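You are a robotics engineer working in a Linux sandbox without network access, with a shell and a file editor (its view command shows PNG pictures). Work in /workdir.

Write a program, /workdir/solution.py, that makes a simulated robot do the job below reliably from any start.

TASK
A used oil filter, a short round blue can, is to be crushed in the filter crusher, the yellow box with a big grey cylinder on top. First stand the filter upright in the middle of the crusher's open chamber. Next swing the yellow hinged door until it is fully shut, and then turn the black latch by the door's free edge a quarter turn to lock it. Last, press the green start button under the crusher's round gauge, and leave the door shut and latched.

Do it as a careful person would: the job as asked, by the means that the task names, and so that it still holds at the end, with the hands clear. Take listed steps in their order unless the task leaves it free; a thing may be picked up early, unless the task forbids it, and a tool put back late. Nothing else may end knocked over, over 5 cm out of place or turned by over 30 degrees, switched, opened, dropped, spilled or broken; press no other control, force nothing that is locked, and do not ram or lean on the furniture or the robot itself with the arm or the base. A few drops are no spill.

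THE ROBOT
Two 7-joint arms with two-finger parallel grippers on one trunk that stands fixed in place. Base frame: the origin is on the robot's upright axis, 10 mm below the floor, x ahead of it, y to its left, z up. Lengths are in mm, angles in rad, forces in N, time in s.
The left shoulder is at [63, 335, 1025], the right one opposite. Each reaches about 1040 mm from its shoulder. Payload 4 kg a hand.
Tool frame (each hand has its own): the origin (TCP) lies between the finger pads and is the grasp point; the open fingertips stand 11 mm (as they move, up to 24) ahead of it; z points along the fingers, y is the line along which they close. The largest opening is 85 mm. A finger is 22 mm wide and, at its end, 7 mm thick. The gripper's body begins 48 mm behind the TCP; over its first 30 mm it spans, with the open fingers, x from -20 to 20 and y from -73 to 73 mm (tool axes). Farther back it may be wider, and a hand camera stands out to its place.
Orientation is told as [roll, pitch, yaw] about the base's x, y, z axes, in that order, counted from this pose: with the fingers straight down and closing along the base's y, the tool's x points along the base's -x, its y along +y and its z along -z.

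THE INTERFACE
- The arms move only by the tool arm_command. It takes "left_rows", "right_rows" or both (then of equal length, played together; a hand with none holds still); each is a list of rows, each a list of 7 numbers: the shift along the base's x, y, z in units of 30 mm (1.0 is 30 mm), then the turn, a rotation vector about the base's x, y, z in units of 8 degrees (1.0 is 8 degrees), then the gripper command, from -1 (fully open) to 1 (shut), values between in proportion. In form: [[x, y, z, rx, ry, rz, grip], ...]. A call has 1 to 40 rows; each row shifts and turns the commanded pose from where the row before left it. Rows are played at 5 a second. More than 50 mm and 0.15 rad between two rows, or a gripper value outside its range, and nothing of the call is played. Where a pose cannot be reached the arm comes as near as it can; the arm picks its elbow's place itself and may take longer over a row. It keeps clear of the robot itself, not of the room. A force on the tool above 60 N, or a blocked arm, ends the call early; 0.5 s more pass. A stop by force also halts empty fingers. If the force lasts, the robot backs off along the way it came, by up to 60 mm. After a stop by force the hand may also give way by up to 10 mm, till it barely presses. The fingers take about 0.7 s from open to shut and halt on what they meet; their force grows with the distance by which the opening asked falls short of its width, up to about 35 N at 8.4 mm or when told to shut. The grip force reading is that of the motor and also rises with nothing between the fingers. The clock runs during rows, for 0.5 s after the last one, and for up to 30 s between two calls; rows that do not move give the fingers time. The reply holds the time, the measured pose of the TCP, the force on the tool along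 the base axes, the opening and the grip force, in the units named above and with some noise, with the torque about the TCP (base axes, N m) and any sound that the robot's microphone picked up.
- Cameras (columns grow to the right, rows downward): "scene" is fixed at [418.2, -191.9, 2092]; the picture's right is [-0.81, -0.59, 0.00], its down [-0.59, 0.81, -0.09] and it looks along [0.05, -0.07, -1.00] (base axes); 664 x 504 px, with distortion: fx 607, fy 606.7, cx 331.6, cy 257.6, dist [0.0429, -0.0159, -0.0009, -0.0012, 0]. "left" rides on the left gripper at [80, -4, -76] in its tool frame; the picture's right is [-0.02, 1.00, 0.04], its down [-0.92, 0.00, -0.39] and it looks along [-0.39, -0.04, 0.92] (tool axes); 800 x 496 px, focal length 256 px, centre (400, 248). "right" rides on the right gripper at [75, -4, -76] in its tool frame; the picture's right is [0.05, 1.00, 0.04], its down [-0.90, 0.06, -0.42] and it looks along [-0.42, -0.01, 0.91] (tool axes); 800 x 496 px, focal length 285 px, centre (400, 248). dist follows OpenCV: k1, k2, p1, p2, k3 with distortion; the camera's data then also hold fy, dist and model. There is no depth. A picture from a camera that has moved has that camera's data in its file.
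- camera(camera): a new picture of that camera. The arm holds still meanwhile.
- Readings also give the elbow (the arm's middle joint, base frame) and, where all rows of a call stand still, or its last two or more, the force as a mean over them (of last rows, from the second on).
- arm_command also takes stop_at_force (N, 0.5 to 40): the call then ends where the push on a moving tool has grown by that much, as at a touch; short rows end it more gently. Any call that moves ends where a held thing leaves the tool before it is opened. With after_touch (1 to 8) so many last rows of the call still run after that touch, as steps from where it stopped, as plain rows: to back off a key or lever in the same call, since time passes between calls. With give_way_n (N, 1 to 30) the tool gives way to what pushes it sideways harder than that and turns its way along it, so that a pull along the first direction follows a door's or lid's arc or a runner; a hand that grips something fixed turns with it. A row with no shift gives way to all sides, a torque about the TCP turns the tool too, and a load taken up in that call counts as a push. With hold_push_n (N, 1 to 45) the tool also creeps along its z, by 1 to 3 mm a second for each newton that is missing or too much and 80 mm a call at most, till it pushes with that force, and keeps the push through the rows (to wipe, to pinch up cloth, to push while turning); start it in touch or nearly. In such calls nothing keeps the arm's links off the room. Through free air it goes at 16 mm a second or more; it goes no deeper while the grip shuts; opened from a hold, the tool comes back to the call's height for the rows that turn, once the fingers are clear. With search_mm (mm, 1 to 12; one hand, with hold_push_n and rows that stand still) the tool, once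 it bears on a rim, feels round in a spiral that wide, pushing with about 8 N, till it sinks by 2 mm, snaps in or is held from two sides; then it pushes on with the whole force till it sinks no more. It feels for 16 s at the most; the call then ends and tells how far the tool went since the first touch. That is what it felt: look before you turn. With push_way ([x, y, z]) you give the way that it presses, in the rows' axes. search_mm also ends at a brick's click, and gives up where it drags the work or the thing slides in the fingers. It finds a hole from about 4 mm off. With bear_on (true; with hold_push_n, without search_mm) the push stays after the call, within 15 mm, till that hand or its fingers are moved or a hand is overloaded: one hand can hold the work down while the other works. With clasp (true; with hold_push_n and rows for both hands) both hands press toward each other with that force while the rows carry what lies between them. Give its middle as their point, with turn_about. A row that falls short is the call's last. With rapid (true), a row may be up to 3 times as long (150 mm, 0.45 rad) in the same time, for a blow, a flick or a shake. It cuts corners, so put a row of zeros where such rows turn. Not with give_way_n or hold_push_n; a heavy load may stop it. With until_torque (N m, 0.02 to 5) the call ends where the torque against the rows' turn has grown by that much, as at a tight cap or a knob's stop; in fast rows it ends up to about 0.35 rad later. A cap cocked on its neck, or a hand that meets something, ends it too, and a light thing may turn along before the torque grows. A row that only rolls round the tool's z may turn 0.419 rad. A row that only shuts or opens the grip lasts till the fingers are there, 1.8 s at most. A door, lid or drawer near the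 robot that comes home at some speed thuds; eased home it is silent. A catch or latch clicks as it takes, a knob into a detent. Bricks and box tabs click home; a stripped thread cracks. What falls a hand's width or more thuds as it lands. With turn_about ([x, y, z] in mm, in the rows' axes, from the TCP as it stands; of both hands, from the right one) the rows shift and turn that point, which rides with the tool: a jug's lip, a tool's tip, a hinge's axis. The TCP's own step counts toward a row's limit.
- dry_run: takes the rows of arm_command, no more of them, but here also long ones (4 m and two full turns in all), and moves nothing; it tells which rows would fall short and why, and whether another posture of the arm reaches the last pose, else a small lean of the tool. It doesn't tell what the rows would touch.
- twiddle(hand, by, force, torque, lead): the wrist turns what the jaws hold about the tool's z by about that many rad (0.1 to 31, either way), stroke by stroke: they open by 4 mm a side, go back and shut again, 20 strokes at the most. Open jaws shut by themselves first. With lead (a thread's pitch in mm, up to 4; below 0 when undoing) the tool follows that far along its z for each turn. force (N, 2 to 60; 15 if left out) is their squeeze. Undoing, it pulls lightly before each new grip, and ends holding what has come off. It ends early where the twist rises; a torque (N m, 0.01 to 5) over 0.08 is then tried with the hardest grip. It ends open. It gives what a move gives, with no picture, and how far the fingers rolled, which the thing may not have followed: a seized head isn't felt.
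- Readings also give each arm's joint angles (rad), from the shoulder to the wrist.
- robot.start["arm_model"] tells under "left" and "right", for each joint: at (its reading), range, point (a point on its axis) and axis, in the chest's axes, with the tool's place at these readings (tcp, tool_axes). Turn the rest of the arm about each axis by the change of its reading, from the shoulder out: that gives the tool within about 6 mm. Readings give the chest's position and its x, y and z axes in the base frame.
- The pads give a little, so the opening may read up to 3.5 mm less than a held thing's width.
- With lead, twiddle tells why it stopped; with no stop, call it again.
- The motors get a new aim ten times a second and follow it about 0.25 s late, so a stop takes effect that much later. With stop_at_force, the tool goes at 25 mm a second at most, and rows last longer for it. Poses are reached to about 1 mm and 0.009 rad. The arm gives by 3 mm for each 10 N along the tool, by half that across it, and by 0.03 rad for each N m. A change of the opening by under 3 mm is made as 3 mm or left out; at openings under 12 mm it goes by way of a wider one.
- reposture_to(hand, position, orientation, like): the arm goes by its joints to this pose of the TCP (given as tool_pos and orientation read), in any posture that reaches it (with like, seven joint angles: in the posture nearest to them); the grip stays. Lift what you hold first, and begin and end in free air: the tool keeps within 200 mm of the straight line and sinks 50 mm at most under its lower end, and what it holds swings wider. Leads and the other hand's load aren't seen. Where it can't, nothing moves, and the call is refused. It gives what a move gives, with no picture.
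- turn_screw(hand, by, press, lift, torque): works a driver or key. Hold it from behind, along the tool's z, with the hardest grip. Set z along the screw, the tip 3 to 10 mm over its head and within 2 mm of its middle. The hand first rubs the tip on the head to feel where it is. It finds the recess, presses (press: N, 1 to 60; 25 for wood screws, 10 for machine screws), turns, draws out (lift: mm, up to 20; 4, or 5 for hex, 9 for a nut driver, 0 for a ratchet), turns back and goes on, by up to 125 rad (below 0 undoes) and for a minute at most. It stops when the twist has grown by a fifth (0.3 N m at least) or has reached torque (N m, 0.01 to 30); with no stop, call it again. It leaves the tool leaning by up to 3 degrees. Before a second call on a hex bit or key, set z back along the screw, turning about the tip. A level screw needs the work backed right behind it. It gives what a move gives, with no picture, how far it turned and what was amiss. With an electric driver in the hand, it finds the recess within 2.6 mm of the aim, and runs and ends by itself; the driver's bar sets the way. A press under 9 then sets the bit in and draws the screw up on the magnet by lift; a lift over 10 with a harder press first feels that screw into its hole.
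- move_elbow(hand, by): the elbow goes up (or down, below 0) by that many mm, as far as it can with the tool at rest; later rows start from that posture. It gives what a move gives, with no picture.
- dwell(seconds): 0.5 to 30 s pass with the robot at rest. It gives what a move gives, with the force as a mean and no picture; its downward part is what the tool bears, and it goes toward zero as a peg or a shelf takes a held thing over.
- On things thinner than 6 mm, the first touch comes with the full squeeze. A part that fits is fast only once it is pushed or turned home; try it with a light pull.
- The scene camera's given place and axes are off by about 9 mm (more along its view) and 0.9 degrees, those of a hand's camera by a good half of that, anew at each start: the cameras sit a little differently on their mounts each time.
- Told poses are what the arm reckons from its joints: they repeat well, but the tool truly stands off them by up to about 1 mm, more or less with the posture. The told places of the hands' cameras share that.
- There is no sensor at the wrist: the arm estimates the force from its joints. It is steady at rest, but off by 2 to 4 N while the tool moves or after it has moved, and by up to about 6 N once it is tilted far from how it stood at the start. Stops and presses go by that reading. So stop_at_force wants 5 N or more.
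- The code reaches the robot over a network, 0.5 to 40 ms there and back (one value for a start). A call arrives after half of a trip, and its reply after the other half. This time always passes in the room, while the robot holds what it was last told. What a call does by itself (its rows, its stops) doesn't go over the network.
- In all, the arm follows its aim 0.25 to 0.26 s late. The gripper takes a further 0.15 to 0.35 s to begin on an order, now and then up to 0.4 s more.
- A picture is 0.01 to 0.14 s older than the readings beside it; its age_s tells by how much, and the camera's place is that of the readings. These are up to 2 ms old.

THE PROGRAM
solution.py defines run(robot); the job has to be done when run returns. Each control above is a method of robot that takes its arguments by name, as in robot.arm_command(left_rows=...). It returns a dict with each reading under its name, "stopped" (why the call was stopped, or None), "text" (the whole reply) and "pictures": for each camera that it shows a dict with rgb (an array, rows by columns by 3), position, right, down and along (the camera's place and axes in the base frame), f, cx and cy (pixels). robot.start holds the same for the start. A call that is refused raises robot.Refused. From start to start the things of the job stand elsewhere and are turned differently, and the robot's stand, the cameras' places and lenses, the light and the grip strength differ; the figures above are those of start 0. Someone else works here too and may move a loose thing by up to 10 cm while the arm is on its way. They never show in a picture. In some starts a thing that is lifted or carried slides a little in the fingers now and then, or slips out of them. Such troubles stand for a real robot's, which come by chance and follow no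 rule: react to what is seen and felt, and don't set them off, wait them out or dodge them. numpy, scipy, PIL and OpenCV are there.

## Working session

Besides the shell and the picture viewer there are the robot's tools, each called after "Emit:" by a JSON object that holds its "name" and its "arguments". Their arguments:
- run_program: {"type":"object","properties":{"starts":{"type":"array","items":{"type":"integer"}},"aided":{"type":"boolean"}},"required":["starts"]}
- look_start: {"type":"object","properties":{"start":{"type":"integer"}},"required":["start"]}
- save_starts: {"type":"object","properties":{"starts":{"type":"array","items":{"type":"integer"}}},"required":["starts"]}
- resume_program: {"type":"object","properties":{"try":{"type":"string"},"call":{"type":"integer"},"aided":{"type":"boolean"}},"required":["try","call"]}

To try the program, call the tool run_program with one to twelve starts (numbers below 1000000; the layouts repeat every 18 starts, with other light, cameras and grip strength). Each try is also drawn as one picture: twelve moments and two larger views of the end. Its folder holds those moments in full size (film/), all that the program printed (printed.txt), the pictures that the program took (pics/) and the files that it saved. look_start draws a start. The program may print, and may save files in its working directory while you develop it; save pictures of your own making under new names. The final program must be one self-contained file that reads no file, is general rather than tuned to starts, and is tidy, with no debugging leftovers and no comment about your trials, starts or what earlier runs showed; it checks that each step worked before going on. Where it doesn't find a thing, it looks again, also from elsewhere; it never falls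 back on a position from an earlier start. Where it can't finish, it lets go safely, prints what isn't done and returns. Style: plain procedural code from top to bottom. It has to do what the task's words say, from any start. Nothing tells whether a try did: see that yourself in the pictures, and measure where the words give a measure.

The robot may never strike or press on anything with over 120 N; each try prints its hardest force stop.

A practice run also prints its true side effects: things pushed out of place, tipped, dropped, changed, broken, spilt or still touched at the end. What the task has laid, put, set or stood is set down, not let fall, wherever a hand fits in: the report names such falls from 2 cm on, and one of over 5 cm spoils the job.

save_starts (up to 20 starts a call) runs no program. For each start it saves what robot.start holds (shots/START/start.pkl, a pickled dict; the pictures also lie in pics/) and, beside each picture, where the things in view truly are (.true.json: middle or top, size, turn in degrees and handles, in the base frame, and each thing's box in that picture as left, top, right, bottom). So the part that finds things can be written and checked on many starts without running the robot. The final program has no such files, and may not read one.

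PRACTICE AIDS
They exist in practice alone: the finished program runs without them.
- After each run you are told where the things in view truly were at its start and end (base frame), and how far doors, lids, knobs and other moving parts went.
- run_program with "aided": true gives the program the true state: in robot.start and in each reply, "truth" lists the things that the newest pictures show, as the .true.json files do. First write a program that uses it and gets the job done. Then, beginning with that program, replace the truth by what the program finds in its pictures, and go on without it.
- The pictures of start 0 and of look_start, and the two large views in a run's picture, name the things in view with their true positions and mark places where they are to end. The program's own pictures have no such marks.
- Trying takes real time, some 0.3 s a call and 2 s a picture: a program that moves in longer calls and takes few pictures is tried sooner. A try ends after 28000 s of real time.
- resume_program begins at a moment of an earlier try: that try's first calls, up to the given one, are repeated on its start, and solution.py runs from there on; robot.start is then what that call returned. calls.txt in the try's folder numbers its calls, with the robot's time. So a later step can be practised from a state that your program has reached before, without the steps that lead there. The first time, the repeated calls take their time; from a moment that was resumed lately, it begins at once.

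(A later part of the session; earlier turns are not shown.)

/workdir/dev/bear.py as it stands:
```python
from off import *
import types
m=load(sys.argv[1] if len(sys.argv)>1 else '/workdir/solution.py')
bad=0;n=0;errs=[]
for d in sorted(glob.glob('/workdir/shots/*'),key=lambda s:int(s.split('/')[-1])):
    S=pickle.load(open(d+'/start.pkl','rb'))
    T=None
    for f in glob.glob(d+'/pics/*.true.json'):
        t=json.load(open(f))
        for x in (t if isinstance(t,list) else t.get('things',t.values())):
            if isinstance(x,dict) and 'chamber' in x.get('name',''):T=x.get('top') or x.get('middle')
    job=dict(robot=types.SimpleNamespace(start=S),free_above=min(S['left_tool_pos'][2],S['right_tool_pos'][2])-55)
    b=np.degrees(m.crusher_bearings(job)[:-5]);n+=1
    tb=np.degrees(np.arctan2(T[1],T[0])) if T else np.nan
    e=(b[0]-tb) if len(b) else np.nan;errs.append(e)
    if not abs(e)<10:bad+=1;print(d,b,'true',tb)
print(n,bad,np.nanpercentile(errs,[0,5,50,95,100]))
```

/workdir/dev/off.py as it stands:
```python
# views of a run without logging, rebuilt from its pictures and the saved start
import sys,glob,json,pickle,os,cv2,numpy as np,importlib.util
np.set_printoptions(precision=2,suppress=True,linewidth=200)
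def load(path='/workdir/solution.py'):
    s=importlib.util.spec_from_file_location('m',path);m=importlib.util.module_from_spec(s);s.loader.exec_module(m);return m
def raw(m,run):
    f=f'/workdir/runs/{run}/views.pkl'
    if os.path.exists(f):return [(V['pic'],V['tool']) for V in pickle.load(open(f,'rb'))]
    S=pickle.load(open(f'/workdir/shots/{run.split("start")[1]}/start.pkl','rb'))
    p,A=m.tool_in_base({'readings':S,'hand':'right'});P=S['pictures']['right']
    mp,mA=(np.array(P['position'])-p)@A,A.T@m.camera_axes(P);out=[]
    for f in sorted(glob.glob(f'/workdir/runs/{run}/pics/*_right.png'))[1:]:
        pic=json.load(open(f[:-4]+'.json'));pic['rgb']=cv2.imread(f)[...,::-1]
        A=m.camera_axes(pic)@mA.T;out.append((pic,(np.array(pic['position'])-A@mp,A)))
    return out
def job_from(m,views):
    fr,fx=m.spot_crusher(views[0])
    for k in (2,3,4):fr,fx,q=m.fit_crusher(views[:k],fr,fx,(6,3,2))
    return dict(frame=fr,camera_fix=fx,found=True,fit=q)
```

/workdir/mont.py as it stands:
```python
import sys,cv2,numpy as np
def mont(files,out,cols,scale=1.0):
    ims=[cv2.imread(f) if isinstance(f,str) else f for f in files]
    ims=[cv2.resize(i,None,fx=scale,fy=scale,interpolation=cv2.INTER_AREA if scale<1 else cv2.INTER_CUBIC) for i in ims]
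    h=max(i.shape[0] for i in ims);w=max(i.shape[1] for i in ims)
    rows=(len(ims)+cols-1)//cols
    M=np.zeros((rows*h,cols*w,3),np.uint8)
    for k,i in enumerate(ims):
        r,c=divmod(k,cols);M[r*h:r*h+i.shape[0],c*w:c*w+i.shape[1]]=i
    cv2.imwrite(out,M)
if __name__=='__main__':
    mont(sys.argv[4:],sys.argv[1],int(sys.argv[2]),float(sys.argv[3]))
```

Emit:
{"name": "run_program", "arguments": {"starts": [72000,72001,72002,72003,72004,72005,72006,72007,72008]}}

```text
start 72000: the program ran to its end; ended at 166 s after 75 calls; force stops 0; side effects: none; picture: runs/032_start72000/film.png
truly, at the start (base frame, mm): used oil filter middle [729.0, -311.0, 915.0], turned 131.0 degrees; filter crusher chamber top [891.0, -10.0, 920.0], turned -86.0 degrees; filter crusher door middle [629.0, 104.0, 1012.0], turned to 105.6 degrees (shut 0.0, open 110.0); filter crusher door latch middle [746.0, -148.0, 1111.0], turned to 90.0 degrees (shut 0.0, open 90.0); filter crusher start button middle [776.0, -174.0, 960.0], slid to -0.0 (shut 0.0, open 5.0)
truly, at the end (base frame, mm): used oil filter middle [895.0, -10.0, 945.0], turned 130.0 degrees; filter crusher chamber top [891.0, -10.0, 920.0], turned -86.0 degrees; filter crusher door middle [759.0, -24.0, 1012.0], turned to -0.0 degrees (shut 0.0, open 110.0); filter crusher door latch middle [745.0, -143.0, 1106.0], turned to -0.0 degrees (shut 0.0, open 90.0); filter crusher start button middle [776.0, -174.0, 960.0], slid to -0.0 (shut 0.0, open 5.0); oil filter crusher gauge needle middle [759.0, -169.0, 1034.0], turned to 0.0 degrees (shut 0.0, open 270.0); filter dome middle [895.0, -10.0, 946.0], slid to 38.0 (shut 0.0, open 38.0); coolant jug middle [491.0, 765.0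, 960.0], turned -176.0 degrees
truly, parts that move: filter crusher door turns from 0 (shut) to 110 (open) degrees: 105.6 at the start, -0 to 105.6 on the way, -0 at the end; filter crusher door latch turns from 0 (shut) to 90 (open) degrees: 90 at the start, -0 to 90 on the way, -0 at the end; filter crusher start button slides from 0 (shut) to 5 (open) mm: -0 at the start, -0 to 4.4 on the way, -0 at the end; filter dome slides from 0 (shut) to 38 (open) mm: 0 at the start, 0 to 38 on the way, 38 at the end; oil filter crusher gauge needle turns from 0 (shut) to 270 (open) degrees: -0 at the start, -0 to 168 on the way, 0 at the end; crusher ram slides from 0 (shut) to 85 (open) mm: 0.1 at the start, 0.1 to 79.6 on the way, 0.1 at the end
Done: the filter is in the chamber, the door is shut and latched, and the crusher was started.

start 72001: the program ran to its end; ended at 187 s after 88 calls; force stops 0; side effects: none; picture: runs/032_start72001/film.png
truly, at the start (base frame, mm): used oil filter middle [577.0, -226.0, 897.0], turned -66.0 degrees; filter crusher chamber top [890.0, -115.0, 902.0], turned -91.0 degrees; filter crusher door middle [638.0, 16.0, 994.0], turned to 102.4 degrees (shut 0.0, open 110.0); filter crusher door latch middle [732.0, -239.0, 1093.0], turned to 90.0 degrees (shut 0.0, open 90.0); filter crusher start button middle [760.0, -268.0, 942.0], slid to -0.0 (shut 0.0, open 5.0); filter dome middle [577.0, -226.0, 936.0], slid to 0.0 (shut 0.0, open 38.0)
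truly, at the end (base frame, mm): used oil filter middle [893.0, -117.0, 927.0], turned -46.0 degrees; filter crusher chamber top [890.0, -115.0, 902.0], turned -91.0 degrees; filter crusher door middle [757.0, -116.0, 994.0], turned to -0.0 degrees (shut 0.0, open 110.0); filter crusher door latch middle [733.0, -234.0, 1088.0], turned to -0.0 degrees (shut 0.0, open 90.0); filter crusher start button middle [760.0, -268.0, 942.0], slid to -0.0 (shut 0.0, open 5.0); oil filter crusher gauge needle middle [744.0, -261.0, 1016.0], turned to 0.0 degrees (shut 0.0, open 270.0); crusher ram middle [890.0, -115.0, 1083.0], slid to 0.1 (shut 0.0, open 85.0); filter dome middle [893.0, -117.0, 928.0], slid to 38.0 (shut 0.0, open 38.0)
truly, parts that move: filter crusher door turns from 0 (shut) to 110 (open) degrees: 102.4 at the start, -0 to 102.4 on the way, -0 at the end; filter crusher door latch turns from 0 (shut) to 90 (open) degrees: 90 at the start, -0 to 90 on the way, -0 at the end; filter crusher start button slides from 0 (shut) to 5 (open) mm: -0 at the start, -0 to 3.9 on the way, -0 at the end; filter dome slides from 0 (shut) to 38 (open) mm: 0 at the start, 0 to 38 on the way, 38 at the end; oil filter crusher gauge needle turns from 0 (shut) to 270 (open) degrees: -0 at the start, -0 to 167.5 on the way, 0 at the end; crusher ram slides from 0 (shut) to 85 (open) mm: 0.1 at the start, 0.1 to 79.6 on the way, 0.1 at the end
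Done: the filter is in the chamber, the door is shut and latched, and the crusher was started.

start 72002: the program ran to its end; ended at 197 s after 88 calls; force stops 0; side effects: none; picture: runs/032_start72002/film.png
truly, at the start (base frame, mm): used oil filter middle [546.0, -187.0, 912.0], turned -113.0 degrees; filter crusher chamber top [880.0, -48.0, 917.0], turned -86.0 degrees; filter crusher door middle [618.0, 70.0, 1009.0], turned to 108.2 degrees (shut 0.0, open 110.0); filter crusher door latch middle [735.0, -187.0, 1108.0], turned to 90.0 degrees (shut 0.0, open 90.0); filter crusher start button middle [766.0, -213.0, 957.0], slid to -0.0 (shut 0.0, open 5.0); filter dome middle [546.0, -187.0, 951.0], slid to 0.0 (shut 0.0, open 38.0); screenwash jug middle [501.0, 404.0, 957.0], turned -173.0 degrees
truly, at the end (base frame, mm): used oil filter middle [879.0, -49.0, 942.0], turned -83.0 degrees; filter crusher chamber top [880.0, -48.0, 917.0], turned -86.0 degrees; filter crusher door middle [748.0, -63.0, 1009.0], turned to -0.0 degrees (shut 0.0, open 110.0); filter crusher door latch middle [735.0, -182.0, 1103.0], turned to -0.0 degrees (shut 0.0, open 90.0); filter crusher start button middle [766.0, -213.0, 957.0], slid to -0.0 (shut 0.0, open 5.0); oil filter crusher gauge needle middle [749.0, -208.0, 1031.0], turned to 0.0 degrees (shut 0.0, open 270.0); filter dome middle [879.0, -49.0, 943.0], slid to 38.0 (shut 0.0, open 38.0); coolant jug middle [477.0, 709.0, 957.0], turned -176.0 degrees
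truly, parts that move: filter crusher door turns from 0 (shut) to 110 (open) degrees: 108.2 at the start, -0 to 108.2 on the way, -0 at the end; filter crusher door latch turns from 0 (shut) to 90 (open) degrees: 90 at the start, -0 to 90 on the way, -0 at the end; filter crusher start button slides from 0 (shut) to 5 (open) mm: -0 at the start, -0 to 4.3 on the way, -0 at the end; filter dome slides from 0 (shut) to 38 (open) mm: 0 at the start, 0 to 38 on the way, 38 at the end; oil filter crusher gauge needle turns from 0 (shut) to 270 (open) degrees: -0 at the start, -0 to 167.8 on the way, 0 at the end; crusher ram slides from 0 (shut) to 85 (open) mm: 0.1 at the start, 0.1 to 79.6 on the way, 0.1 at the end
Done: the filter is in the chamber, the door is shut and latched, and the crusher was started.

start 72003: the program ran to its end; ended at 178 s after 81 calls; force stops 0; side effects: none; picture: runs/032_start72003/film.png
truly, at the start (base frame, mm): used oil filter middle [461.0, -95.0, 903.0], turned 78.0 degrees; filter crusher chamber top [840.0, -128.0, 908.0], turned -92.0 degrees; filter crusher door middle [590.0, -1.0, 1000.0], turned to 97.1 degrees (shut 0.0, open 110.0); filter crusher door latch middle [680.0, -249.0, 1099.0], turned to 90.0 degrees (shut 0.0, open 90.0); filter crusher start button middle [707.0, -278.0, 948.0], slid to -0.0 (shut 0.0, open 5.0); filter dome middle [461.0, -95.0, 942.0], slid to 0.0 (shut 0.0, open 38.0); crusher ram middle [840.0, -128.0, 1089.0], slid to 0.1 (shut 0.0, open 85.0); oil filter crusher gauge needle middle [691.0, -271.0, 1022.0], turned to -0.0 degrees (shut 0.0, open 270.0)
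truly, at the end (base frame, mm): used oil filter middle [840.0, -128.0, 933.0], turned 87.0 degrees; filter crusher chamber top [840.0, -128.0, 908.0], turned -92.0 degrees; filter crusher door middle [707.0, -127.0, 1000.0], turned to -0.0 degrees (shut 0.0, open 110.0); filter crusher door latch middle [680.0, -243.0, 1094.0], turned to -0.0 degrees (shut 0.0, open 90.0); filter crusher start button middle [707.0, -278.0, 948.0], slid to -0.0 (shut 0.0, open 5.0); oil filter crusher gauge needle middle [691.0, -271.0, 1022.0], turned to 0.0 degrees (shut 0.0, open 270.0); crusher ram middle [840.0, -128.0, 1089.0], slid to 0.1 (shut 0.0, open 85.0); filter dome middle [840.0, -128.0, 934.0], slid to 38.0 (shut 0.0, open 38.0)
truly, parts that move: filter crusher door turns from 0 (shut) to 110 (open) degrees: 97.1 at the start, -0 to 97.1 on the way, -0 at the end; filter crusher door latch turns from 0 (shut) to 90 (open) degrees: 90 at the start, -0 to 90 on the way, -0 at the end; filter crusher start button slides from 0 (shut) to 5 (open) mm: -0 at the start, -0 to 4.7 on the way, -0 at the end; filter dome slides from 0 (shut) to 38 (open) mm: 0 at the start, 0 to 38 on the way, 38 at the end; crusher ram slides from 0 (shut) to 85 (open) mm: 0.1 at the start, 0.1 to 79.6 on the way, 0.1 at the end; oil filter crusher gauge needle turns from 0 (shut) to 270 (open) degrees: -0 at the start, -0 to 167.5 on the way, 0 at the end
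Done: the filter is in the chamber, the door is shut and latched, and the crusher was started.

start 72004: the program ran to its end; ended at 191 s after 90 calls; force stops 0; side effects: none; picture: runs/032_start72004/film.png
truly, at the start (base frame, mm): used oil filter middle [514.0, -207.0, 900.0], turned 110.0 degrees; filter crusher chamber top [866.0, -82.0, 905.0], turned -89.0 degrees; filter crusher door middle [610.0, 46.0, 998.0], turned to 105.2 degrees (shut 0.0, open 110.0); filter crusher door latch middle [713.0, -211.0, 1096.0], turned to 90.0 degrees (shut 0.0, open 90.0); filter crusher start button middle [742.0, -239.0, 945.0], slid to -0.0 (shut 0.0, open 5.0); filter dome middle [514.0, -207.0, 939.0], slid to 0.0 (shut 0.0, open 38.0); oil filter crusher gauge needle middle [725.0, -233.0, 1019.0], turned to -0.0 degrees (shut 0.0, open 270.0)
truly, at the end (base frame, mm): used oil filter middle [865.0, -82.0, 930.0], turned 140.0 degrees; filter crusher chamber top [866.0, -82.0, 905.0], turned -89.0 degrees; filter crusher door middle [733.0, -88.0, 998.0], turned to -0.0 degrees (shut 0.0, open 110.0); filter crusher door latch middle [713.0, -206.0, 1091.0], turned to -0.0 degrees (shut 0.0, open 90.0); filter crusher start button middle [742.0, -239.0, 945.0], slid to -0.0 (shut 0.0, open 5.0); oil filter crusher gauge needle middle [725.0, -233.0, 1019.0], turned to 0.0 degrees (shut 0.0, open 270.0); crusher ram middle [866.0, -82.0, 1086.0], slid to 0.1 (shut 0.0, open 85.0); filter dome middle [865.0, -82.0, 931.0], slid to 38.0 (shut 0.0, open 38.0)
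truly, parts that move: filter crusher door turns from 0 (shut) to 110 (open) degrees: 105.2 at the start, -0 to 105.2 on the way, -0 at the end; filter crusher door latch turns from 0 (shut) to 90 (open) degrees: 90 at the start, -0 to 90 on the way, -0 at the end; filter crusher start button slides from 0 (shut) to 5 (open) mm: -0 at the start, -0 to 4.9 on the way, -0 at the end; filter dome slides from 0 (shut) to 38 (open) mm: 0 at the start, 0 to 38 on the way, 38 at the end; oil filter crusher gauge needle turns from 0 (shut) to 270 (open) degrees: -0 at the start, -0 to 167.6 on the way, 0 at the end; crusher ram slides from 0 (shut) to 85 (open) mm: 0.1 at the start, 0.1 to 79.6 on the way, 0.1 at the end
Done: the filter is in the chamber, the door is shut and latched, and the crusher was started.

start 72005: the program ran to its end; ended at 216 s after 103 calls; force stops 0; side effects: none; picture: runs/032_start72005/film.png
truly, at the start (base frame, mm): used oil filter middle [510.0, 38.0, 906.0], turned -163.0 degrees; filter crusher chamber top [875.0, -35.0, 911.0], turned -88.0 degrees; filter crusher door middle [619.0, 96.0, 1003.0], turned to 108.7 degrees (shut 0.0, open 110.0); filter crusher door latch middle [723.0, -167.0, 1102.0], turned to 90.0 degrees (shut 0.0, open 90.0); filter crusher start button middle [753.0, -194.0, 951.0], slid to -0.0 (shut 0.0, open 5.0); filter dome middle [510.0, 38.0, 945.0], slid to 0.0 (shut 0.0, open 38.0)
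truly, at the end (base frame, mm): used oil filter middle [875.0, -34.0, 936.0], turned -172.0 degrees; filter crusher chamber top [875.0, -35.0, 911.0], turned -88.0 degrees; filter crusher door middle [742.0, -43.0, 1003.0], turned to -0.0 degrees (shut 0.0, open 110.0); filter crusher door latch middle [723.0, -162.0, 1097.0], turned to -0.0 degrees (shut 0.0, open 90.0); filter crusher start button middle [753.0, -194.0, 951.0], slid to -0.0 (shut 0.0, open 5.0); oil filter crusher gauge needle middle [736.0, -189.0, 1025.0], turned to 0.0 degrees (shut 0.0, open 270.0); crusher ram middle [875.0, -35.0, 1092.0], slid to 0.1 (shut 0.0, open 85.0); filter dome middle [875.0, -34.0, 937.0], slid to 38.0 (shut 0.0, open 38.0)
truly, parts that move: filter crusher door turns from 0 (shut) to 110 (open) degrees: 108.7 at the start, -0 to 108.7 on the way, -0 at the end; filter crusher door latch turns from 0 (shut) to 90 (open) degrees: 90 at the start, -0 to 90 on the way, -0 at the end; filter crusher start button slides from 0 (shut) to 5 (open) mm: -0 at the start, -0 to 5 on the way, -0 at the end; filter dome slides from 0 (shut) to 38 (open) mm: 0 at the start, 0 to 38 on the way, 38 at the end; oil filter crusher gauge needle turns from 0 (shut) to 270 (open) degrees: -0 at the start, -0 to 167.7 on the way, 0 at the end; crusher ram slides from 0 (shut) to 85 (open) mm: 0.1 at the start, 0.1 to 79.6 on the way, 0.1 at the end
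Done: the filter is in the chamber, the door is shut and latched, and the crusher was started.

start 72006: the program ran to its end; ended at 194 s after 88 calls; force stops 0; side effects: none; picture: runs/032_start72006/film.png
truly, at the start (base frame, mm): used oil filter middle [450.0, -216.0, 915.0], turned 0.0 degrees; filter crusher chamber top [822.0, -174.0, 920.0], turned -96.0 degrees; filter crusher door middle [581.0, -34.0, 1012.0], turned to 95.0 degrees (shut 0.0, open 110.0); filter crusher door latch middle [653.0, -283.0, 1111.0], turned to 90.0 degrees (shut 0.0, open 90.0); filter crusher start button middle [678.0, -314.0, 960.0], slid to -0.0 (shut 0.0, open 5.0); filter dome middle [450.0, -216.0, 954.0], slid to 0.0 (shut 0.0, open 38.0); oil filter crusher gauge needle middle [662.0, -306.0, 1034.0], turned to -0.0 degrees (shut 0.0, open 270.0)
truly, at the end (base frame, mm): used oil filter middle [823.0, -177.0, 945.0], turned 30.0 degrees; filter crusher chamber top [822.0, -174.0, 920.0], turned -96.0 degrees; filter crusher door middle [689.0, -163.0, 1012.0], turned to -0.0 degrees (shut 0.0, open 110.0); filter crusher door latch middle [653.0, -278.0, 1106.0], turned to -0.0 degrees (shut 0.0, open 90.0); filter crusher start button middle [678.0, -314.0, 960.0], slid to -0.0 (shut 0.0, open 5.0); oil filter crusher gauge needle middle [662.0, -306.0, 1034.0], turned to 0.0 degrees (shut 0.0, open 270.0); filter dome middle [823.0, -177.0, 946.0], slid to 38.0 (shut 0.0, open 38.0)
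truly, parts that move: filter crusher door turns from 0 (shut) to 110 (open) degrees: 95 at the start, 0 to 95 on the way, -0 at the end; filter crusher door latch turns from 0 (shut) to 90 (open) degrees: 90 at the start, -0 to 90 on the way, -0 at the end; filter crusher start button slides from 0 (shut) to 5 (open) mm: -0 at the start, -0 to 5 on the way, -0 at the end; filter dome slides from 0 (shut) to 38 (open) mm: 0 at the start, 0 to 38 on the way, 38 at the end; oil filter crusher gauge needle turns from 0 (shut) to 270 (open) degrees: -0 at the start, -0 to 167.5 on the way, 0 at the end; crusher ram slides from 0 (shut) to 85 (open) mm: 0.1 at the start, 0.1 to 79.6 on the way, 0.1 at the end
Done: the filter is in the chamber, the door is shut and latched, and the crusher was started.

start 72007: the program ran to its end; ended at 205 s after 94 calls; force stops 0; side effects: none; picture: runs/032_start72007/film.png
truly, at the start (base frame, mm): used oil filter middle [326.0, -541.0, 896.0], turned -124.0 degrees; filter crusher chamber top [495.0, -774.0, 901.0], turned -140.0 degrees; filter crusher door middle [416.0, -507.0, 994.0], turned to 95.6 degrees (shut 0.0, open 110.0); filter crusher door latch middle [298.0, -738.0, 1093.0], turned to 90.0 degrees (shut 0.0, open 90.0); filter crusher start button middle [295.0, -778.0, 941.0], slid to -0.0 (shut 0.0, open 5.0); filter dome middle [326.0, -541.0, 936.0], slid to 0.0 (shut 0.0, open 38.0)
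truly, at the end (base frame, mm): used oil filter middle [493.0, -776.0, 926.0], turned 166.0 degrees; filter crusher door middle [406.0, -676.0, 994.0], turned to -0.0 degrees (shut 0.0, open 110.0); filter crusher door latch middle [302.0, -735.0, 1087.0], turned to -0.0 degrees (shut 0.0, open 90.0); filter crusher start button middle [295.0, -778.0, 941.0], slid to -0.0 (shut 0.0, open 5.0); oil filter crusher gauge needle middle [289.0, -762.0, 1015.0], turned to 0.0 degrees (shut 0.0, open 270.0); filter dome middle [493.0, -776.0, 928.0], slid to 38.0 (shut 0.0, open 38.0)
truly, parts that move: filter crusher door turns from 0 (shut) to 110 (open) degrees: 95.6 at the start, -0 to 95.6 on the way, -0 at the end; filter crusher door latch turns from 0 (shut) to 90 (open) degrees: 90 at the start, -0 to 90 on the way, -0 at the end; filter crusher start button slides from 0 (shut) to 5 (open) mm: -0 at the start, -0 to 4.2 on the way, -0 at the end; filter dome slides from 0 (shut) to 38 (open) mm: 0 at the start, 0 to 38 on the way, 38 at the end; oil filter crusher gauge needle turns from 0 (shut) to 270 (open) degrees: -0 at the start, -0 to 165.7 on the way, 0 at the end; crusher ram slides from 0 (shut) to 85 (open) mm: 0.1 at the start, 0.1 to 67.4 on the way, 67.4 at the end
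Done: the filter is in the chamber, the door is shut and latched, and the crusher was started.

start 72008: the program ran to its end; ended at 192 s after 83 calls; force stops 0; side effects: none; picture: runs/032_start72008/film.png
truly, at the start (base frame, mm): used oil filter middle [490.0, 138.0, 901.0], turned -132.0 degrees; filter crusher chamber top [881.0, -25.0, 906.0], turned -87.0 degrees; filter crusher door middle [619.0, 81.0, 998.0], turned to 100.0 degrees (shut 0.0, open 110.0); filter crusher door latch middle [733.0, -161.0, 1097.0], turned to 90.0 degrees (shut 0.0, open 90.0); filter crusher start button middle [763.0, -187.0, 946.0], slid to -0.0 (shut 0.0, open 5.0); filter dome middle [490.0, 138.0, 940.0], slid to 0.0 (shut 0.0, open 38.0); oil filter crusher gauge needle middle [747.0, -182.0, 1020.0], turned to -0.0 degrees (shut 0.0, open 270.0)
truly, at the end (base frame, mm): used oil filter middle [882.0, -24.0, 931.0], turned -132.0 degrees; filter crusher chamber top [881.0, -25.0, 906.0], turned -87.0 degrees; filter crusher door middle [748.0, -37.0, 998.0], turned to -0.0 degrees (shut 0.0, open 110.0); filter crusher door latch middle [733.0, -156.0, 1092.0], turned to -0.0 degrees (shut 0.0, open 90.0); filter crusher start button middle [763.0, -187.0, 946.0], slid to -0.0 (shut 0.0, open 5.0); oil filter crusher gauge needle middle [747.0, -182.0, 1020.0], turned to 0.0 degrees (shut 0.0, open 270.0); filter dome middle [882.0, -24.0, 932.0], slid to 38.0 (shut 0.0, open 38.0); screenwash jug middle [473.0, 626.0, 946.0], turned 158.0 degrees
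truly, parts that move: filter crusher door turns from 0 (shut) to 110 (open) degrees: 100 at the start, -0 to 100 on the way, -0 at the end; filter crusher door latch turns from 0 (shut) to 90 (open) degrees: 90 at the start, -0 to 90 on the way, -0 at the end; filter crusher start button slides from 0 (shut) to 5 (open) mm: -0 at the start, -0 to 5 on the way, -0 at the end; filter dome slides from 0 (shut) to 38 (open) mm: 0 at the start, 0 to 38 on the way, 38 at the end; oil filter crusher gauge needle turns from 0 (shut) to 270 (open) degrees: -0 at the start, -0 to 167.5 on the way, 0 at the end; screenwash tap turns from 0 (shut) to 90 (open) degrees: -0 at the start, -0 to -0 on the way, -0 at the end; crusher ram slides from 0 (shut) to 85 (open) mm: 0.1 at the start, 0.1 to 79.6 on the way, 0.1 at the end
Done: the filter is in the chamber, the door is shut and latched, and the crusher was started.
```

Emit:
{"name": "run_program", "arguments": {"starts": [72009,72010,72011,72012,72013,72014,72015,72016,72017]}}

```text
start 72009: the program ran to its end; ended at 188 s after 86 calls; force stops 0; side effects: none; picture: runs/033_start72009/film.png
truly, at the start (base frame, mm): used oil filter middle [536.0, -337.0, 912.0], turned 154.0 degrees; filter crusher chamber top [870.0, -127.0, 917.0], turned -91.0 degrees; filter crusher door middle [617.0, -6.0, 1010.0], turned to 96.7 degrees (shut 0.0, open 110.0); filter crusher door latch middle [712.0, -251.0, 1108.0], turned to 90.0 degrees (shut 0.0, open 90.0); filter crusher start button middle [740.0, -279.0, 957.0], slid to -0.0 (shut 0.0, open 5.0); filter dome middle [536.0, -337.0, 951.0], slid to 0.0 (shut 0.0, open 38.0); oil filter crusher gauge needle middle [724.0, -273.0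, 1031.0], turned to -0.0 degrees (shut 0.0, open 270.0)
truly, at the end (base frame, mm): used oil filter middle [868.0, -128.0, 942.0], turned -167.0 degrees; filter crusher chamber top [870.0, -127.0, 917.0], turned -91.0 degrees; filter crusher door middle [737.0, -128.0, 1010.0], turned to -0.0 degrees (shut 0.0, open 110.0); filter crusher door latch middle [712.0, -245.0, 1103.0], turned to -0.0 degrees (shut 0.0, open 90.0); filter crusher start button middle [740.0, -279.0, 957.0], slid to -0.0 (shut 0.0, open 5.0); oil filter crusher gauge needle middle [724.0, -273.0, 1031.0], turned to 0.0 degrees (shut 0.0, open 270.0); crusher ram middle [870.0, -127.0, 1098.0], slid to 0.1 (shut 0.0, open 85.0); filter dome middle [868.0, -128.0, 943.0], slid to 38.0 (shut 0.0, open 38.0)
truly, parts that move: filter crusher door turns from 0 (shut) to 110 (open) degrees: 96.7 at the start, -0 to 96.7 on the way, -0 at the end; filter crusher door latch turns from 0 (shut) to 90 (open) degrees: 90 at the start, -0 to 90 on the way, -0 at the end; filter crusher start button slides from 0 (shut) to 5 (open) mm: -0 at the start, -0 to 5 on the way, -0 at the end; filter dome slides from 0 (shut) to 38 (open) mm: 0 at the start, 0 to 38 on the way, 38 at the end; oil filter crusher gauge needle turns from 0 (shut) to 270 (open) degrees: -0 at the start, -0 to 167.5 on the way, 0 at the end; crusher ram slides from 0 (shut) to 85 (open) mm: 0.1 at the start, 0.1 to 79.6 on the way, 0.1 at the end
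Done: the filter is in the chamber, the door is shut and latched, and the crusher was started.

start 72010: the program ran to its end; ended at 175 s after 80 calls; force stops 0; side effects: none; picture: runs/033_start72010/film.png
truly, at the start (base frame, mm): used oil filter middle [645.0, -119.0, 900.0], turned -61.0 degrees; filter crusher chamber top [924.0, -33.0, 905.0], turned -85.0 degrees; filter crusher door middle [659.0, 54.0, 997.0], turned to 94.4 degrees (shut 0.0, open 110.0); filter crusher door latch middle [780.0, -174.0, 1096.0], turned to 90.0 degrees (shut 0.0, open 90.0); filter crusher start button middle [811.0, -199.0, 945.0], slid to -0.0 (shut 0.0, open 5.0); filter dome middle [645.0, -119.0, 939.0], slid to 0.0 (shut 0.0, open 38.0)
truly, at the end (base frame, mm): used oil filter middle [925.0, -34.0, 930.0], turned -61.0 degrees; filter crusher chamber top [924.0, -33.0, 905.0], turned -85.0 degrees; filter crusher door middle [791.0, -49.0, 997.0], turned to -0.0 degrees (shut 0.0, open 110.0); filter crusher door latch middle [780.0, -168.0, 1091.0], turned to -0.0 degrees (shut 0.0, open 90.0); filter crusher start button middle [811.0, -199.0, 945.0], slid to -0.0 (shut 0.0, open 5.0); oil filter crusher gauge needle middle [794.0, -194.0, 1019.0], turned to 0.0 degrees (shut 0.0, open 270.0); crusher ram middle [924.0, -33.0, 1086.0], slid to 0.1 (shut 0.0, open 85.0); filter dome middle [925.0, -34.0, 931.0], slid to 38.0 (shut 0.0, open 38.0)
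truly, parts that move: filter crusher door turns from 0 (shut) to 110 (open) degrees: 94.4 at the start, -0 to 94.4 on the way, -0 at the end; filter crusher door latch turns from 0 (shut) to 90 (open) degrees: 90 at the start, -0 to 90 on the way, -0 at the end; filter crusher start button slides from 0 (shut) to 5 (open) mm: -0 at the start, -0 to 2.2 on the way, -0 at the end; filter dome slides from 0 (shut) to 38 (open) mm: 0 at the start, 0 to 38 on the way, 38 at the end; oil filter crusher gauge needle turns from 0 (shut) to 270 (open) degrees: -0 at the start, -0 to 168 on the way, 0 at the end; crusher ram slides from 0 (shut) to 85 (open) mm: 0.1 at the start, 0.1 to 79.6 on the way, 0.1 at the end
Done: the filter is in the chamber, the door is shut and latched, and the crusher was started.

start 72011: the program ran to its end; ended at 175 s after 80 calls; force stops 0; side effects: none; picture: runs/033_start72011/film.png
truly, at the start (base frame, mm): used oil filter middle [561.0, -274.0, 895.0], turned -29.0 degrees; filter crusher chamber top [855.0, -116.0, 900.0], turned -92.0 degrees; filter crusher door middle [604.0, 8.0, 993.0], turned to 95.9 degrees (shut 0.0, open 110.0); filter crusher door latch middle [694.0, -237.0, 1091.0], turned to 90.0 degrees (shut 0.0, open 90.0); filter crusher start button middle [722.0, -266.0, 940.0], slid to -0.0 (shut 0.0, open 5.0); filter dome middle [561.0, -274.0, 934.0], slid to 0.0 (shut 0.0, open 38.0); oil filter crusher gauge needle middle [706.0, -259.0, 1014.0], turned to -0.0 degrees (shut 0.0, open 270.0); crusher ram middle [855.0, -116.0, 1081.0], slid to 0.1 (shut 0.0, open 85.0)
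truly, at the end (base frame, mm): used oil filter middle [857.0, -114.0, 925.0], turned 0.0 degrees; filter crusher chamber top [855.0, -116.0, 900.0], turned -92.0 degrees; filter crusher door middle [722.0, -115.0, 993.0], turned to -0.0 degrees (shut 0.0, open 110.0); filter crusher door latch middle [695.0, -231.0, 1086.0], turned to -0.0 degrees (shut 0.0, open 90.0); filter crusher start button middle [722.0, -266.0, 940.0], slid to -0.0 (shut 0.0, open 5.0); oil filter crusher gauge needle middle [706.0, -259.0, 1014.0], turned to 0.0 degrees (shut 0.0, open 270.0); crusher ram middle [855.0, -116.0, 1081.0], slid to 0.1 (shut 0.0, open 85.0); filter dome middle [857.0, -114.0, 926.0], slid to 38.0 (shut 0.0, open 38.0)
truly, parts that move: filter crusher door turns from 0 (shut) to 110 (open) degrees: 95.9 at the start, -0 to 95.9 on the way, -0 at the end; filter crusher door latch turns from 0 (shut) to 90 (open) degrees: 90 at the start, -0 to 90 on the way, -0 at the end; filter crusher start button slides from 0 (shut) to 5 (open) mm: -0 at the start, -0 to 4.9 on the way, -0 at the end; filter dome slides from 0 (shut) to 38 (open) mm: 0 at the start, 0 to 38 on the way, 38 at the end; oil filter crusher gauge needle turns from 0 (shut) to 270 (open) degrees: -0 at the start, -0 to 167.8 on the way, 0 at the end; crusher ram slides from 0 (shut) to 85 (open) mm: 0.1 at the start, 0.1 to 79.6 on the way, 0.1 at the end
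Done: the filter is in the chamber, the door is shut and latched, and the crusher was started.

start 72012: the program ran to its end; ended at 172 s after 77 calls; force stops 0; side effects: none; picture: runs/033_start72012/film.png
truly, at the start (base frame, mm): used oil filter middle [686.0, -309.0, 905.0], turned 7.0 degrees; filter crusher chamber top [899.0, -59.0, 910.0], turned -88.0 degrees; filter crusher door middle [640.0, 39.0, 1002.0], turned to 92.2 degrees (shut 0.0, open 110.0); filter crusher door latch middle [748.0, -191.0, 1101.0], turned to 90.0 degrees (shut 0.0, open 90.0); filter crusher start button middle [778.0, -218.0, 950.0], slid to -0.0 (shut 0.0, open 5.0)
truly, at the end (base frame, mm): used oil filter middle [902.0, -61.0, 935.0], turned -13.0 degrees; filter crusher chamber top [899.0, -59.0, 910.0], turned -88.0 degrees; filter crusher door middle [766.0, -68.0, 1002.0], turned to -0.0 degrees (shut 0.0, open 110.0); filter crusher door latch middle [748.0, -186.0, 1096.0], turned to 0.0 degrees (shut 0.0, open 90.0); filter crusher start button middle [778.0, -218.0, 950.0], slid to -0.0 (shut 0.0, open 5.0); oil filter crusher gauge needle middle [761.0, -213.0, 1024.0], turned to 0.0 degrees (shut 0.0, open 270.0); filter dome middle [902.0, -61.0, 936.0], slid to 38.0 (shut 0.0, open 38.0)
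truly, parts that move: filter crusher door turns from 0 (shut) to 110 (open) degrees: 92.2 at the start, -0 to 92.2 on the way, -0 at the end; filter crusher door latch turns from 0 (shut) to 90 (open) degrees: 90 at the start, -0 to 90 on the way, 0 at the end; filter crusher start button slides from 0 (shut) to 5 (open) mm: -0 at the start, -0 to 5 on the way, -0 at the end; filter dome slides from 0 (shut) to 38 (open) mm: 0 at the start, 0 to 38 on the way, 38 at the end; oil filter crusher gauge needle turns from 0 (shut) to 270 (open) degrees: -0 at the start, -0 to 167.5 on the way, 0 at the end; crusher ram slides from 0 (shut) to 85 (open) mm: 0.1 at the start, 0.1 to 79.6 on the way, 0.1 at the end
Done: the filter is in the chamber, the door is shut and latched, and the crusher was started.

start 72013: the program ran to its end; ended at 179 s after 82 calls; force stops 0; side effects: none; picture: runs/033_start72013/film.png
truly, at the start (base frame, mm): used oil filter middle [461.0, -413.0, 901.0], turned -152.0 degrees; filter crusher chamber top [821.0, -211.0, 906.0], turned -96.0 degrees; filter crusher door middle [582.0, -58.0, 998.0], turned to 103.0 degrees (shut 0.0, open 110.0); filter crusher door latch middle [654.0, -321.0, 1097.0], turned to 90.0 degrees (shut 0.0, open 90.0); filter crusher start button middle [679.0, -352.0, 946.0], slid to -0.0 (shut 0.0, open 5.0); filter dome middle [461.0, -413.0, 940.0], slid to 0.0 (shut 0.0, open 38.0); oil filter crusher gauge needle middle [664.0, -345.0, 1020.0], turned to -0.0 degrees (shut 0.0, open 270.0)
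truly, at the end (base frame, mm): used oil filter middle [821.0, -209.0, 931.0], turned 169.0 degrees; filter crusher chamber top [821.0, -211.0, 906.0], turned -96.0 degrees; filter crusher door middle [688.0, -201.0, 998.0], turned to -0.0 degrees (shut 0.0, open 110.0); filter crusher door latch middle [654.0, -316.0, 1092.0], turned to -0.0 degrees (shut 0.0, open 90.0); filter crusher start button middle [679.0, -352.0, 946.0], slid to -0.0 (shut 0.0, open 5.0); oil filter crusher gauge needle middle [664.0, -345.0, 1020.0], turned to 0.0 degrees (shut 0.0, open 270.0); crusher ram middle [821.0, -211.0, 1087.0], slid to 0.1 (shut 0.0, open 85.0); filter dome middle [821.0, -209.0, 932.0], slid to 38.0 (shut 0.0, open 38.0)
truly, parts that move: filter crusher door turns from 0 (shut) to 110 (open) degrees: 103 at the start, -0 to 103 on the way, -0 at the end; filter crusher door latch turns from 0 (shut) to 90 (open) degrees: 90 at the start, -0 to 90 on the way, -0 at the end; filter crusher start button slides from 0 (shut) to 5 (open) mm: -0 at the start, -0 to 3.6 on the way, -0 at the end; filter dome slides from 0 (shut) to 38 (open) mm: 0 at the start, 0 to 38 on the way, 38 at the end; oil filter crusher gauge needle turns from 0 (shut) to 270 (open) degrees: -0 at the start, -0 to 168 on the way, 0 at the end; crusher ram slides from 0 (shut) to 85 (open) mm: 0.1 at the start, 0.1 to 79.6 on the way, 0.1 at the end
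Done: the filter is in the chamber, the door is shut and latched, and the crusher was started.

start 72014: the program ran to its end; ended at 181 s after 87 calls; force stops 0; side effects: none; picture: runs/033_start72014/film.png
truly, at the start (base frame, mm): used oil filter middle [692.0, -59.0, 911.0], turned 175.0 degrees; filter crusher chamber top [885.0, -56.0, 916.0], turned -85.0 degrees; filter crusher door middle [622.0, 55.0, 1008.0], turned to 105.2 degrees (shut 0.0, open 110.0); filter crusher door latch middle [740.0, -196.0, 1107.0], turned to 90.0 degrees (shut 0.0, open 90.0); filter crusher start button middle [771.0, -221.0, 956.0], slid to -0.0 (shut 0.0, open 5.0); filter dome middle [692.0, -59.0, 950.0], slid to 0.0 (shut 0.0, open 38.0)
truly, at the end (base frame, mm): used oil filter middle [885.0, -57.0, 941.0], turned 175.0 degrees; filter crusher chamber top [885.0, -56.0, 916.0], turned -85.0 degrees; filter crusher door middle [753.0, -71.0, 1008.0], turned to -0.0 degrees (shut 0.0, open 110.0); filter crusher door latch middle [740.0, -190.0, 1102.0], turned to -0.0 degrees (shut 0.0, open 90.0); filter crusher start button middle [771.0, -221.0, 956.0], slid to -0.0 (shut 0.0, open 5.0); oil filter crusher gauge needle middle [754.0, -217.0, 1030.0], turned to 0.0 degrees (shut 0.0, open 270.0); filter dome middle [885.0, -57.0, 942.0], slid to 38.0 (shut 0.0, open 38.0); screenwash jug middle [485.0, 636.0, 956.0], turned -175.0 degrees
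truly, parts that move: filter crusher door turns from 0 (shut) to 110 (open) degrees: 105.2 at the start, 0 to 105.2 on the way, -0 at the end; filter crusher door latch turns from 0 (shut) to 90 (open) degrees: 90 at the start, -0 to 90 on the way, -0 at the end; filter crusher start button slides from 0 (shut) to 5 (open) mm: -0 at the start, -0 to 4 on the way, -0 at the end; filter dome slides from 0 (shut) to 38 (open) mm: 0 at the start, 0 to 38 on the way, 38 at the end; oil filter crusher gauge needle turns from 0 (shut) to 270 (open) degrees: -0 at the start, -0 to 167.9 on the way, 0 at the end; crusher ram slides from 0 (shut) to 85 (open) mm: 0.1 at the start, 0.1 to 79.6 on the way, 0.1 at the end
Done: the filter is in the chamber, the door is shut and latched, and the crusher was started.

start 72015: the program ran to its end; ended at 204 s after 96 calls; force stops 0; side effects: none; picture: runs/033_start72015/film.png
truly, at the start (base frame, mm): used oil filter middle [540.0, -358.0, 897.0], turned 152.0 degrees; filter crusher chamber top [845.0, -165.0, 902.0], turned -94.0 degrees; filter crusher door middle [598.0, -43.0, 994.0], turned to 91.8 degrees (shut 0.0, open 110.0); filter crusher door latch middle [682.0, -282.0, 1093.0], turned to 90.0 degrees (shut 0.0, open 90.0); filter crusher start button middle [709.0, -311.0, 942.0], slid to -0.0 (shut 0.0, open 5.0); filter dome middle [540.0, -358.0, 936.0], slid to 0.0 (shut 0.0, open 38.0); oil filter crusher gauge needle middle [693.0, -304.0, 1016.0], turned to -0.0 degrees (shut 0.0, open 270.0); crusher ram middle [845.0, -165.0, 1083.0], slid to 0.1 (shut 0.0, open 85.0)
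truly, at the end (base frame, mm): used oil filter middle [846.0, -164.0, 927.0], turned -173.0 degrees; filter crusher chamber top [845.0, -165.0, 902.0], turned -94.0 degrees; filter crusher door middle [713.0, -160.0, 994.0], turned to -0.0 degrees (shut 0.0, open 110.0); filter crusher door latch middle [682.0, -276.0, 1088.0], turned to -0.0 degrees (shut 0.0, open 90.0); filter crusher start button middle [709.0, -311.0, 942.0], slid to -0.0 (shut 0.0, open 5.0); oil filter crusher gauge needle middle [693.0, -304.0, 1016.0], turned to 0.0 degrees (shut 0.0, open 270.0); crusher ram middle [845.0, -165.0, 1083.0], slid to 0.1 (shut 0.0, open 85.0); filter dome middle [846.0, -164.0, 928.0], slid to 38.0 (shut 0.0, open 38.0)
truly, parts that move: filter crusher door turns from 0 (shut) to 110 (open) degrees: 91.8 at the start, -0 to 91.8 on the way, -0 at the end; filter crusher door latch turns from 0 (shut) to 90 (open) degrees: 90 at the start, -0 to 90 on the way, -0 at the end; filter crusher start button slides from 0 (shut) to 5 (open) mm: -0 at the start, -0 to 5 on the way, -0 at the end; filter dome slides from 0 (shut) to 38 (open) mm: 0 at the start, 0 to 38 on the way, 38 at the end; oil filter crusher gauge needle turns from 0 (shut) to 270 (open) degrees: -0 at the start, -0 to 167.5 on the way, 0 at the end; crusher ram slides from 0 (shut) to 85 (open) mm: 0.1 at the start, 0.1 to 79.6 on the way, 0.1 at the end
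Done: the filter is in the chamber, the door is shut and latched, and the crusher was started.

start 72016: the program ran to its end; ended at 204 s after 99 calls; force stops 0; side effects: none; picture: runs/033_start72016/film.png
truly, at the start (base frame, mm): used oil filter middle [692.0, -107.0, 913.0], turned -123.0 degrees; filter crusher chamber top [879.0, -29.0, 918.0], turned -85.0 degrees; filter crusher door middle [616.0, 84.0, 1011.0], turned to 106.1 degrees (shut 0.0, open 110.0); filter crusher door latch middle [734.0, -168.0, 1109.0], turned to 90.0 degrees (shut 0.0, open 90.0); filter crusher start button middle [765.0, -194.0, 958.0], slid to -0.0 (shut 0.0, open 5.0); filter dome middle [692.0, -107.0, 952.0], slid to 0.0 (shut 0.0, open 38.0)
truly, at the end (base frame, mm): used oil filter middle [881.0, -29.0, 943.0], turned -121.0 degrees; filter crusher chamber top [879.0, -29.0, 918.0], turned -85.0 degrees; filter crusher door middle [747.0, -44.0, 1011.0], turned to -0.0 degrees (shut 0.0, open 110.0); filter crusher door latch middle [734.0, -163.0, 1104.0], turned to -0.0 degrees (shut 0.0, open 90.0); filter crusher start button middle [765.0, -194.0, 958.0], slid to -0.0 (shut 0.0, open 5.0); oil filter crusher gauge needle middle [748.0, -189.0, 1032.0], turned to 0.0 degrees (shut 0.0, open 270.0); filter dome middle [881.0, -29.0, 944.0], slid to 38.0 (shut 0.0, open 38.0)
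truly, parts that move: filter crusher door turns from 0 (shut) to 110 (open) degrees: 106.1 at the start, -0 to 106.1 on the way, -0 at the end; filter crusher door latch turns from 0 (shut) to 90 (open) degrees: 90 at the start, -0 to 90 on the way, -0 at the end; filter crusher start button slides from 0 (shut) to 5 (open) mm: -0 at the start, -0 to 2.9 on the way, -0 at the end; filter dome slides from 0 (shut) to 38 (open) mm: 0 at the start, 0 to 38 on the way, 38 at the end; oil filter crusher gauge needle turns from 0 (shut) to 270 (open) degrees: -0 at the start, -0 to 168 on the way, 0 at the end; crusher ram slides from 0 (shut) to 85 (open) mm: 0.1 at the start, 0.1 to 79.6 on the way, 0.1 at the end
Done: the filter is in the chamber, the door is shut and latched, and the crusher was started.

start 72017: the program ran to its end; ended at 230 s after 108 calls; force stops 0; side effects: none; picture: runs/033_start72017/film.png
truly, at the start (base frame, mm): used oil filter middle [585.0, -265.0, 909.0], turned -20.0 degrees; filter crusher chamber top [874.0, -171.0, 914.0], turned -97.0 degrees; filter crusher door middle [636.0, -15.0, 1006.0], turned to 102.4 degrees (shut 0.0, open 110.0); filter crusher door latch middle [705.0, -279.0, 1105.0], turned to 90.0 degrees (shut 0.0, open 90.0); filter crusher start button middle [730.0, -310.0, 954.0], slid to -0.0 (shut 0.0, open 5.0); filter dome middle [585.0, -265.0, 948.0], slid to 0.0 (shut 0.0, open 38.0)
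truly, at the end (base frame, mm): used oil filter middle [874.0, -172.0, 939.0], turned -7.0 degrees; filter crusher chamber top [874.0, -171.0, 914.0], turned -97.0 degrees; filter crusher door middle [741.0, -159.0, 1006.0], turned to -0.0 degrees (shut 0.0, open 110.0); filter crusher door latch middle [705.0, -274.0, 1100.0], turned to -0.0 degrees (shut 0.0, open 90.0); filter crusher start button middle [730.0, -310.0, 954.0], slid to -0.0 (shut 0.0, open 5.0); oil filter crusher gauge needle middle [714.0, -302.0, 1028.0], turned to 0.0 degrees (shut 0.0, open 270.0); filter dome middle [874.0, -172.0, 940.0], slid to 38.0 (shut 0.0, open 38.0)
truly, parts that move: filter crusher door turns from 0 (shut) to 110 (open) degrees: 102.4 at the start, 0 to 102.4 on the way, -0 at the end; filter crusher door latch turns from 0 (shut) to 90 (open) degrees: 90 at the start, -0 to 90 on the way, -0 at the end; filter crusher start button slides from 0 (shut) to 5 (open) mm: -0 at the start, -0 to 4 on the way, -0 at the end; filter dome slides from 0 (shut) to 38 (open) mm: 0 at the start, 0 to 38 on the way, 38 at the end; oil filter crusher gauge needle turns from 0 (shut) to 270 (open) degrees: -0 at the start, -0 to 167.7 on the way, 0 at the end; crusher ram slides from 0 (shut) to 85 (open) mm: 0.1 at the start, 0.1 to 79.6 on the way, 0.1 at the end
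Done: the filter is in the chamber, the door is shut and latched, and the crusher was started.
```

Emit:
{"name": "save_starts", "arguments": {"starts": [72000,72001,72002,72003,72004,72005,72006,72007,72008,72009,72010,72011,72012,72013,72014,72015,72016,72017]}}

```text
shots/72000: start.pkl, pics/000_scene.true.json, pics/000_right.true.json, pics/000_left.true.json
shots/72001: start.pkl, pics/000_scene.true.json, pics/000_right.true.json, pics/000_left.true.json
shots/72002: start.pkl, pics/000_scene.true.json, pics/000_right.true.json, pics/000_left.true.json
shots/72003: start.pkl, pics/000_scene.true.json, pics/000_right.true.json, pics/000_left.true.json
shots/72004: start.pkl, pics/000_scene.true.json, pics/000_right.true.json, pics/000_left.true.json
shots/72005: start.pkl, pics/000_scene.true.json, pics/000_right.true.json, pics/000_left.true.json
shots/72006: start.pkl, pics/000_scene.true.json, pics/000_right.true.json, pics/000_left.true.json
shots/72007: start.pkl, pics/000_scene.true.json, pics/000_right.true.json, pics/000_left.true.json
shots/72008: start.pkl, pics/000_scene.true.json, pics/000_right.true.json, pics/000_left.true.json
shots/72009: start.pkl, pics/000_scene.true.json, pics/000_right.true.json, pics/000_left.true.json
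shots/72010: start.pkl, pics/000_scene.true.json, pics/000_right.true.json, pics/000_left.true.json
shots/72011: start.pkl, pics/000_scene.true.json, pics/000_right.true.json, pics/000_left.true.json
shots/72012: start.pkl, pics/000_scene.true.json, pics/000_right.true.json, pics/000_left.true.json
shots/72013: start.pkl, pics/000_scene.true.json, pics/000_right.true.json, pics/000_left.true.json
shots/72014: start.pkl, pics/000_scene.true.json, pics/000_right.true.json, pics/000_left.true.json
shots/72015: start.pkl, pics/000_scene.true.json, pics/000_right.true.json, pics/000_left.true.json
shots/72016: start.pkl, pics/000_scene.true.json, pics/000_right.true.json, pics/000_left.true.json
shots/72017: start.pkl, pics/000_scene.true.json, pics/000_right.true.json, pics/000_left.true.json
```

```bash
cd /workdir/dev && OMP_NUM_THREADS=1 timeout 570 python3 story.py 032 033; python3 bear.py
```

```text
start72000  g1.11 (-184,-288|1.0) (-183,-289|1.0) (-184,-288|0.9) sit0.7 (2,0|0.6)
start72001  g1.23 (-311,-116|1.0) (-312,-116|1.0) (-312,-115|1.0) sit0.7 (1,-1|0.9)
start72002  g1.26 (-344,-112|1.0) (-342,-111|1.0) (-342,-111|0.9) sit0.6 (-4,0|0.9)
start72003  g0.99 (-380,17|1.0) (-381,16|1.0) (-381,16|1.0) sit0.5 (-1,0|0.9)
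start72004  g1.10 (-353,-118|1.0) (-353,-117|1.0) (-353,-118|1.0) sit0.5 (-1,0|0.6)
start72005  g0.99 (-361,85|1.0) (-362,85|0.9) (-362,85|1.0) sit0.0 (-176,-1|1.0) (-176,-1|1.0) (-176,-1|1.0) sit0.5 (0,2|0.8)
start72006  g1.08 (-364,-83|1.0) (-365,-82|1.0) (-366,-82|1.0) sit0.6 (0,0|0.8)
start72007  g1.12 (-286,22|0.9) (-287,22|1.0) (-287,22|0.9) sit0.5 (-2,-1|0.6)
start72008  g1.29 (-380,186|0.4) (-380,186|1.0) (-380,186|0.8) sit0.5 (0,2|0.6)
start72009  g1.08 (-330,-216|0.8) (-329,-217|1.0) (-330,-217|1.0) sit0.5 (-2,0|0.9)
start72010  g1.01 (-285,-60|1.0) (-285,-60|1.0) (-285,-60|1.0) sit0.7 (0,0|0.7)
start72011  g1.02 (-288,-168|0.8) (-287,-169|1.0) (-287,-170|1.0) sit0.6 (0,0|0.9)
start72012  g1.36 (-221,-243|1.0) (-222,-241|1.0) (-223,-242|1.0) sit0.6 (1,-2|0.8)
start72013  g1.14 (-337,-238|0.7) (-337,-238|1.0) (-337,-238|1.0) sit0.7 (-1,1|0.9)
start72014  g1.25 (-192,14|1.0) (-193,13|1.0) (-193,13|1.0) sit0.6 (0,0|1.0)
start72015  g1.24 (-293,-212|0.7) (-292,-212|1.0) (-292,-212|1.0) sit-0.0 (-171,-7|1.0) (-171,-7|1.0) (-170,-7|1.0) sit0.7 (0,2|0.9)
start72016  g1.07 (-193,-62|1.0) (-193,-62|1.0) (-193,-62|1.0) sit0.0 (-176,0|1.0) (-176,0|1.0) (-176,0|1.0) sit0.6 (0,0|1.0)
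start72017  g1.16 (-275,-126|1.0) (-275,-127|1.0) (-275,-127|1.0) sit0.0 (-178,0|1.0) (-177,0|1.0) (-177,0|1.0) sit0.7 (0,0|0.7)
97 0 [-1.71 -0.49  2.04  5.19  9.62]
```

```bash
cd /workdir && cp solution.py final_033.py && md5sum solution.py && grep -nE "open\(|pickle|truth|imwrite|imread|print\(" solution.py; python3 - <<'E'
import cv2,glob
from mont import mont
ims=[]
for d in sorted(glob.glob('runs/03[23]_*')):
    im=cv2.imread(sorted(glob.glob(d+'/pics/*_right.png'))[-1])[0:300,160:640].copy()
    cv2.putText(im,d[-5:],(5,290),0,0.9,(255,255,255),2);ims.append(im)
mont(ims,'/tmp/ends.png',5,0.62)
E
```

```text
9867ebffb7ed2489783c5d82cec051b8  solution.py
1188:            print(f"Stopped: {trouble}. Not done: {'; '.join(name for name, _ in STEPS[number:])}.")
1191:    print("Done: the filter is in the chamber, the door is shut and latched, and the crusher was started.")
```

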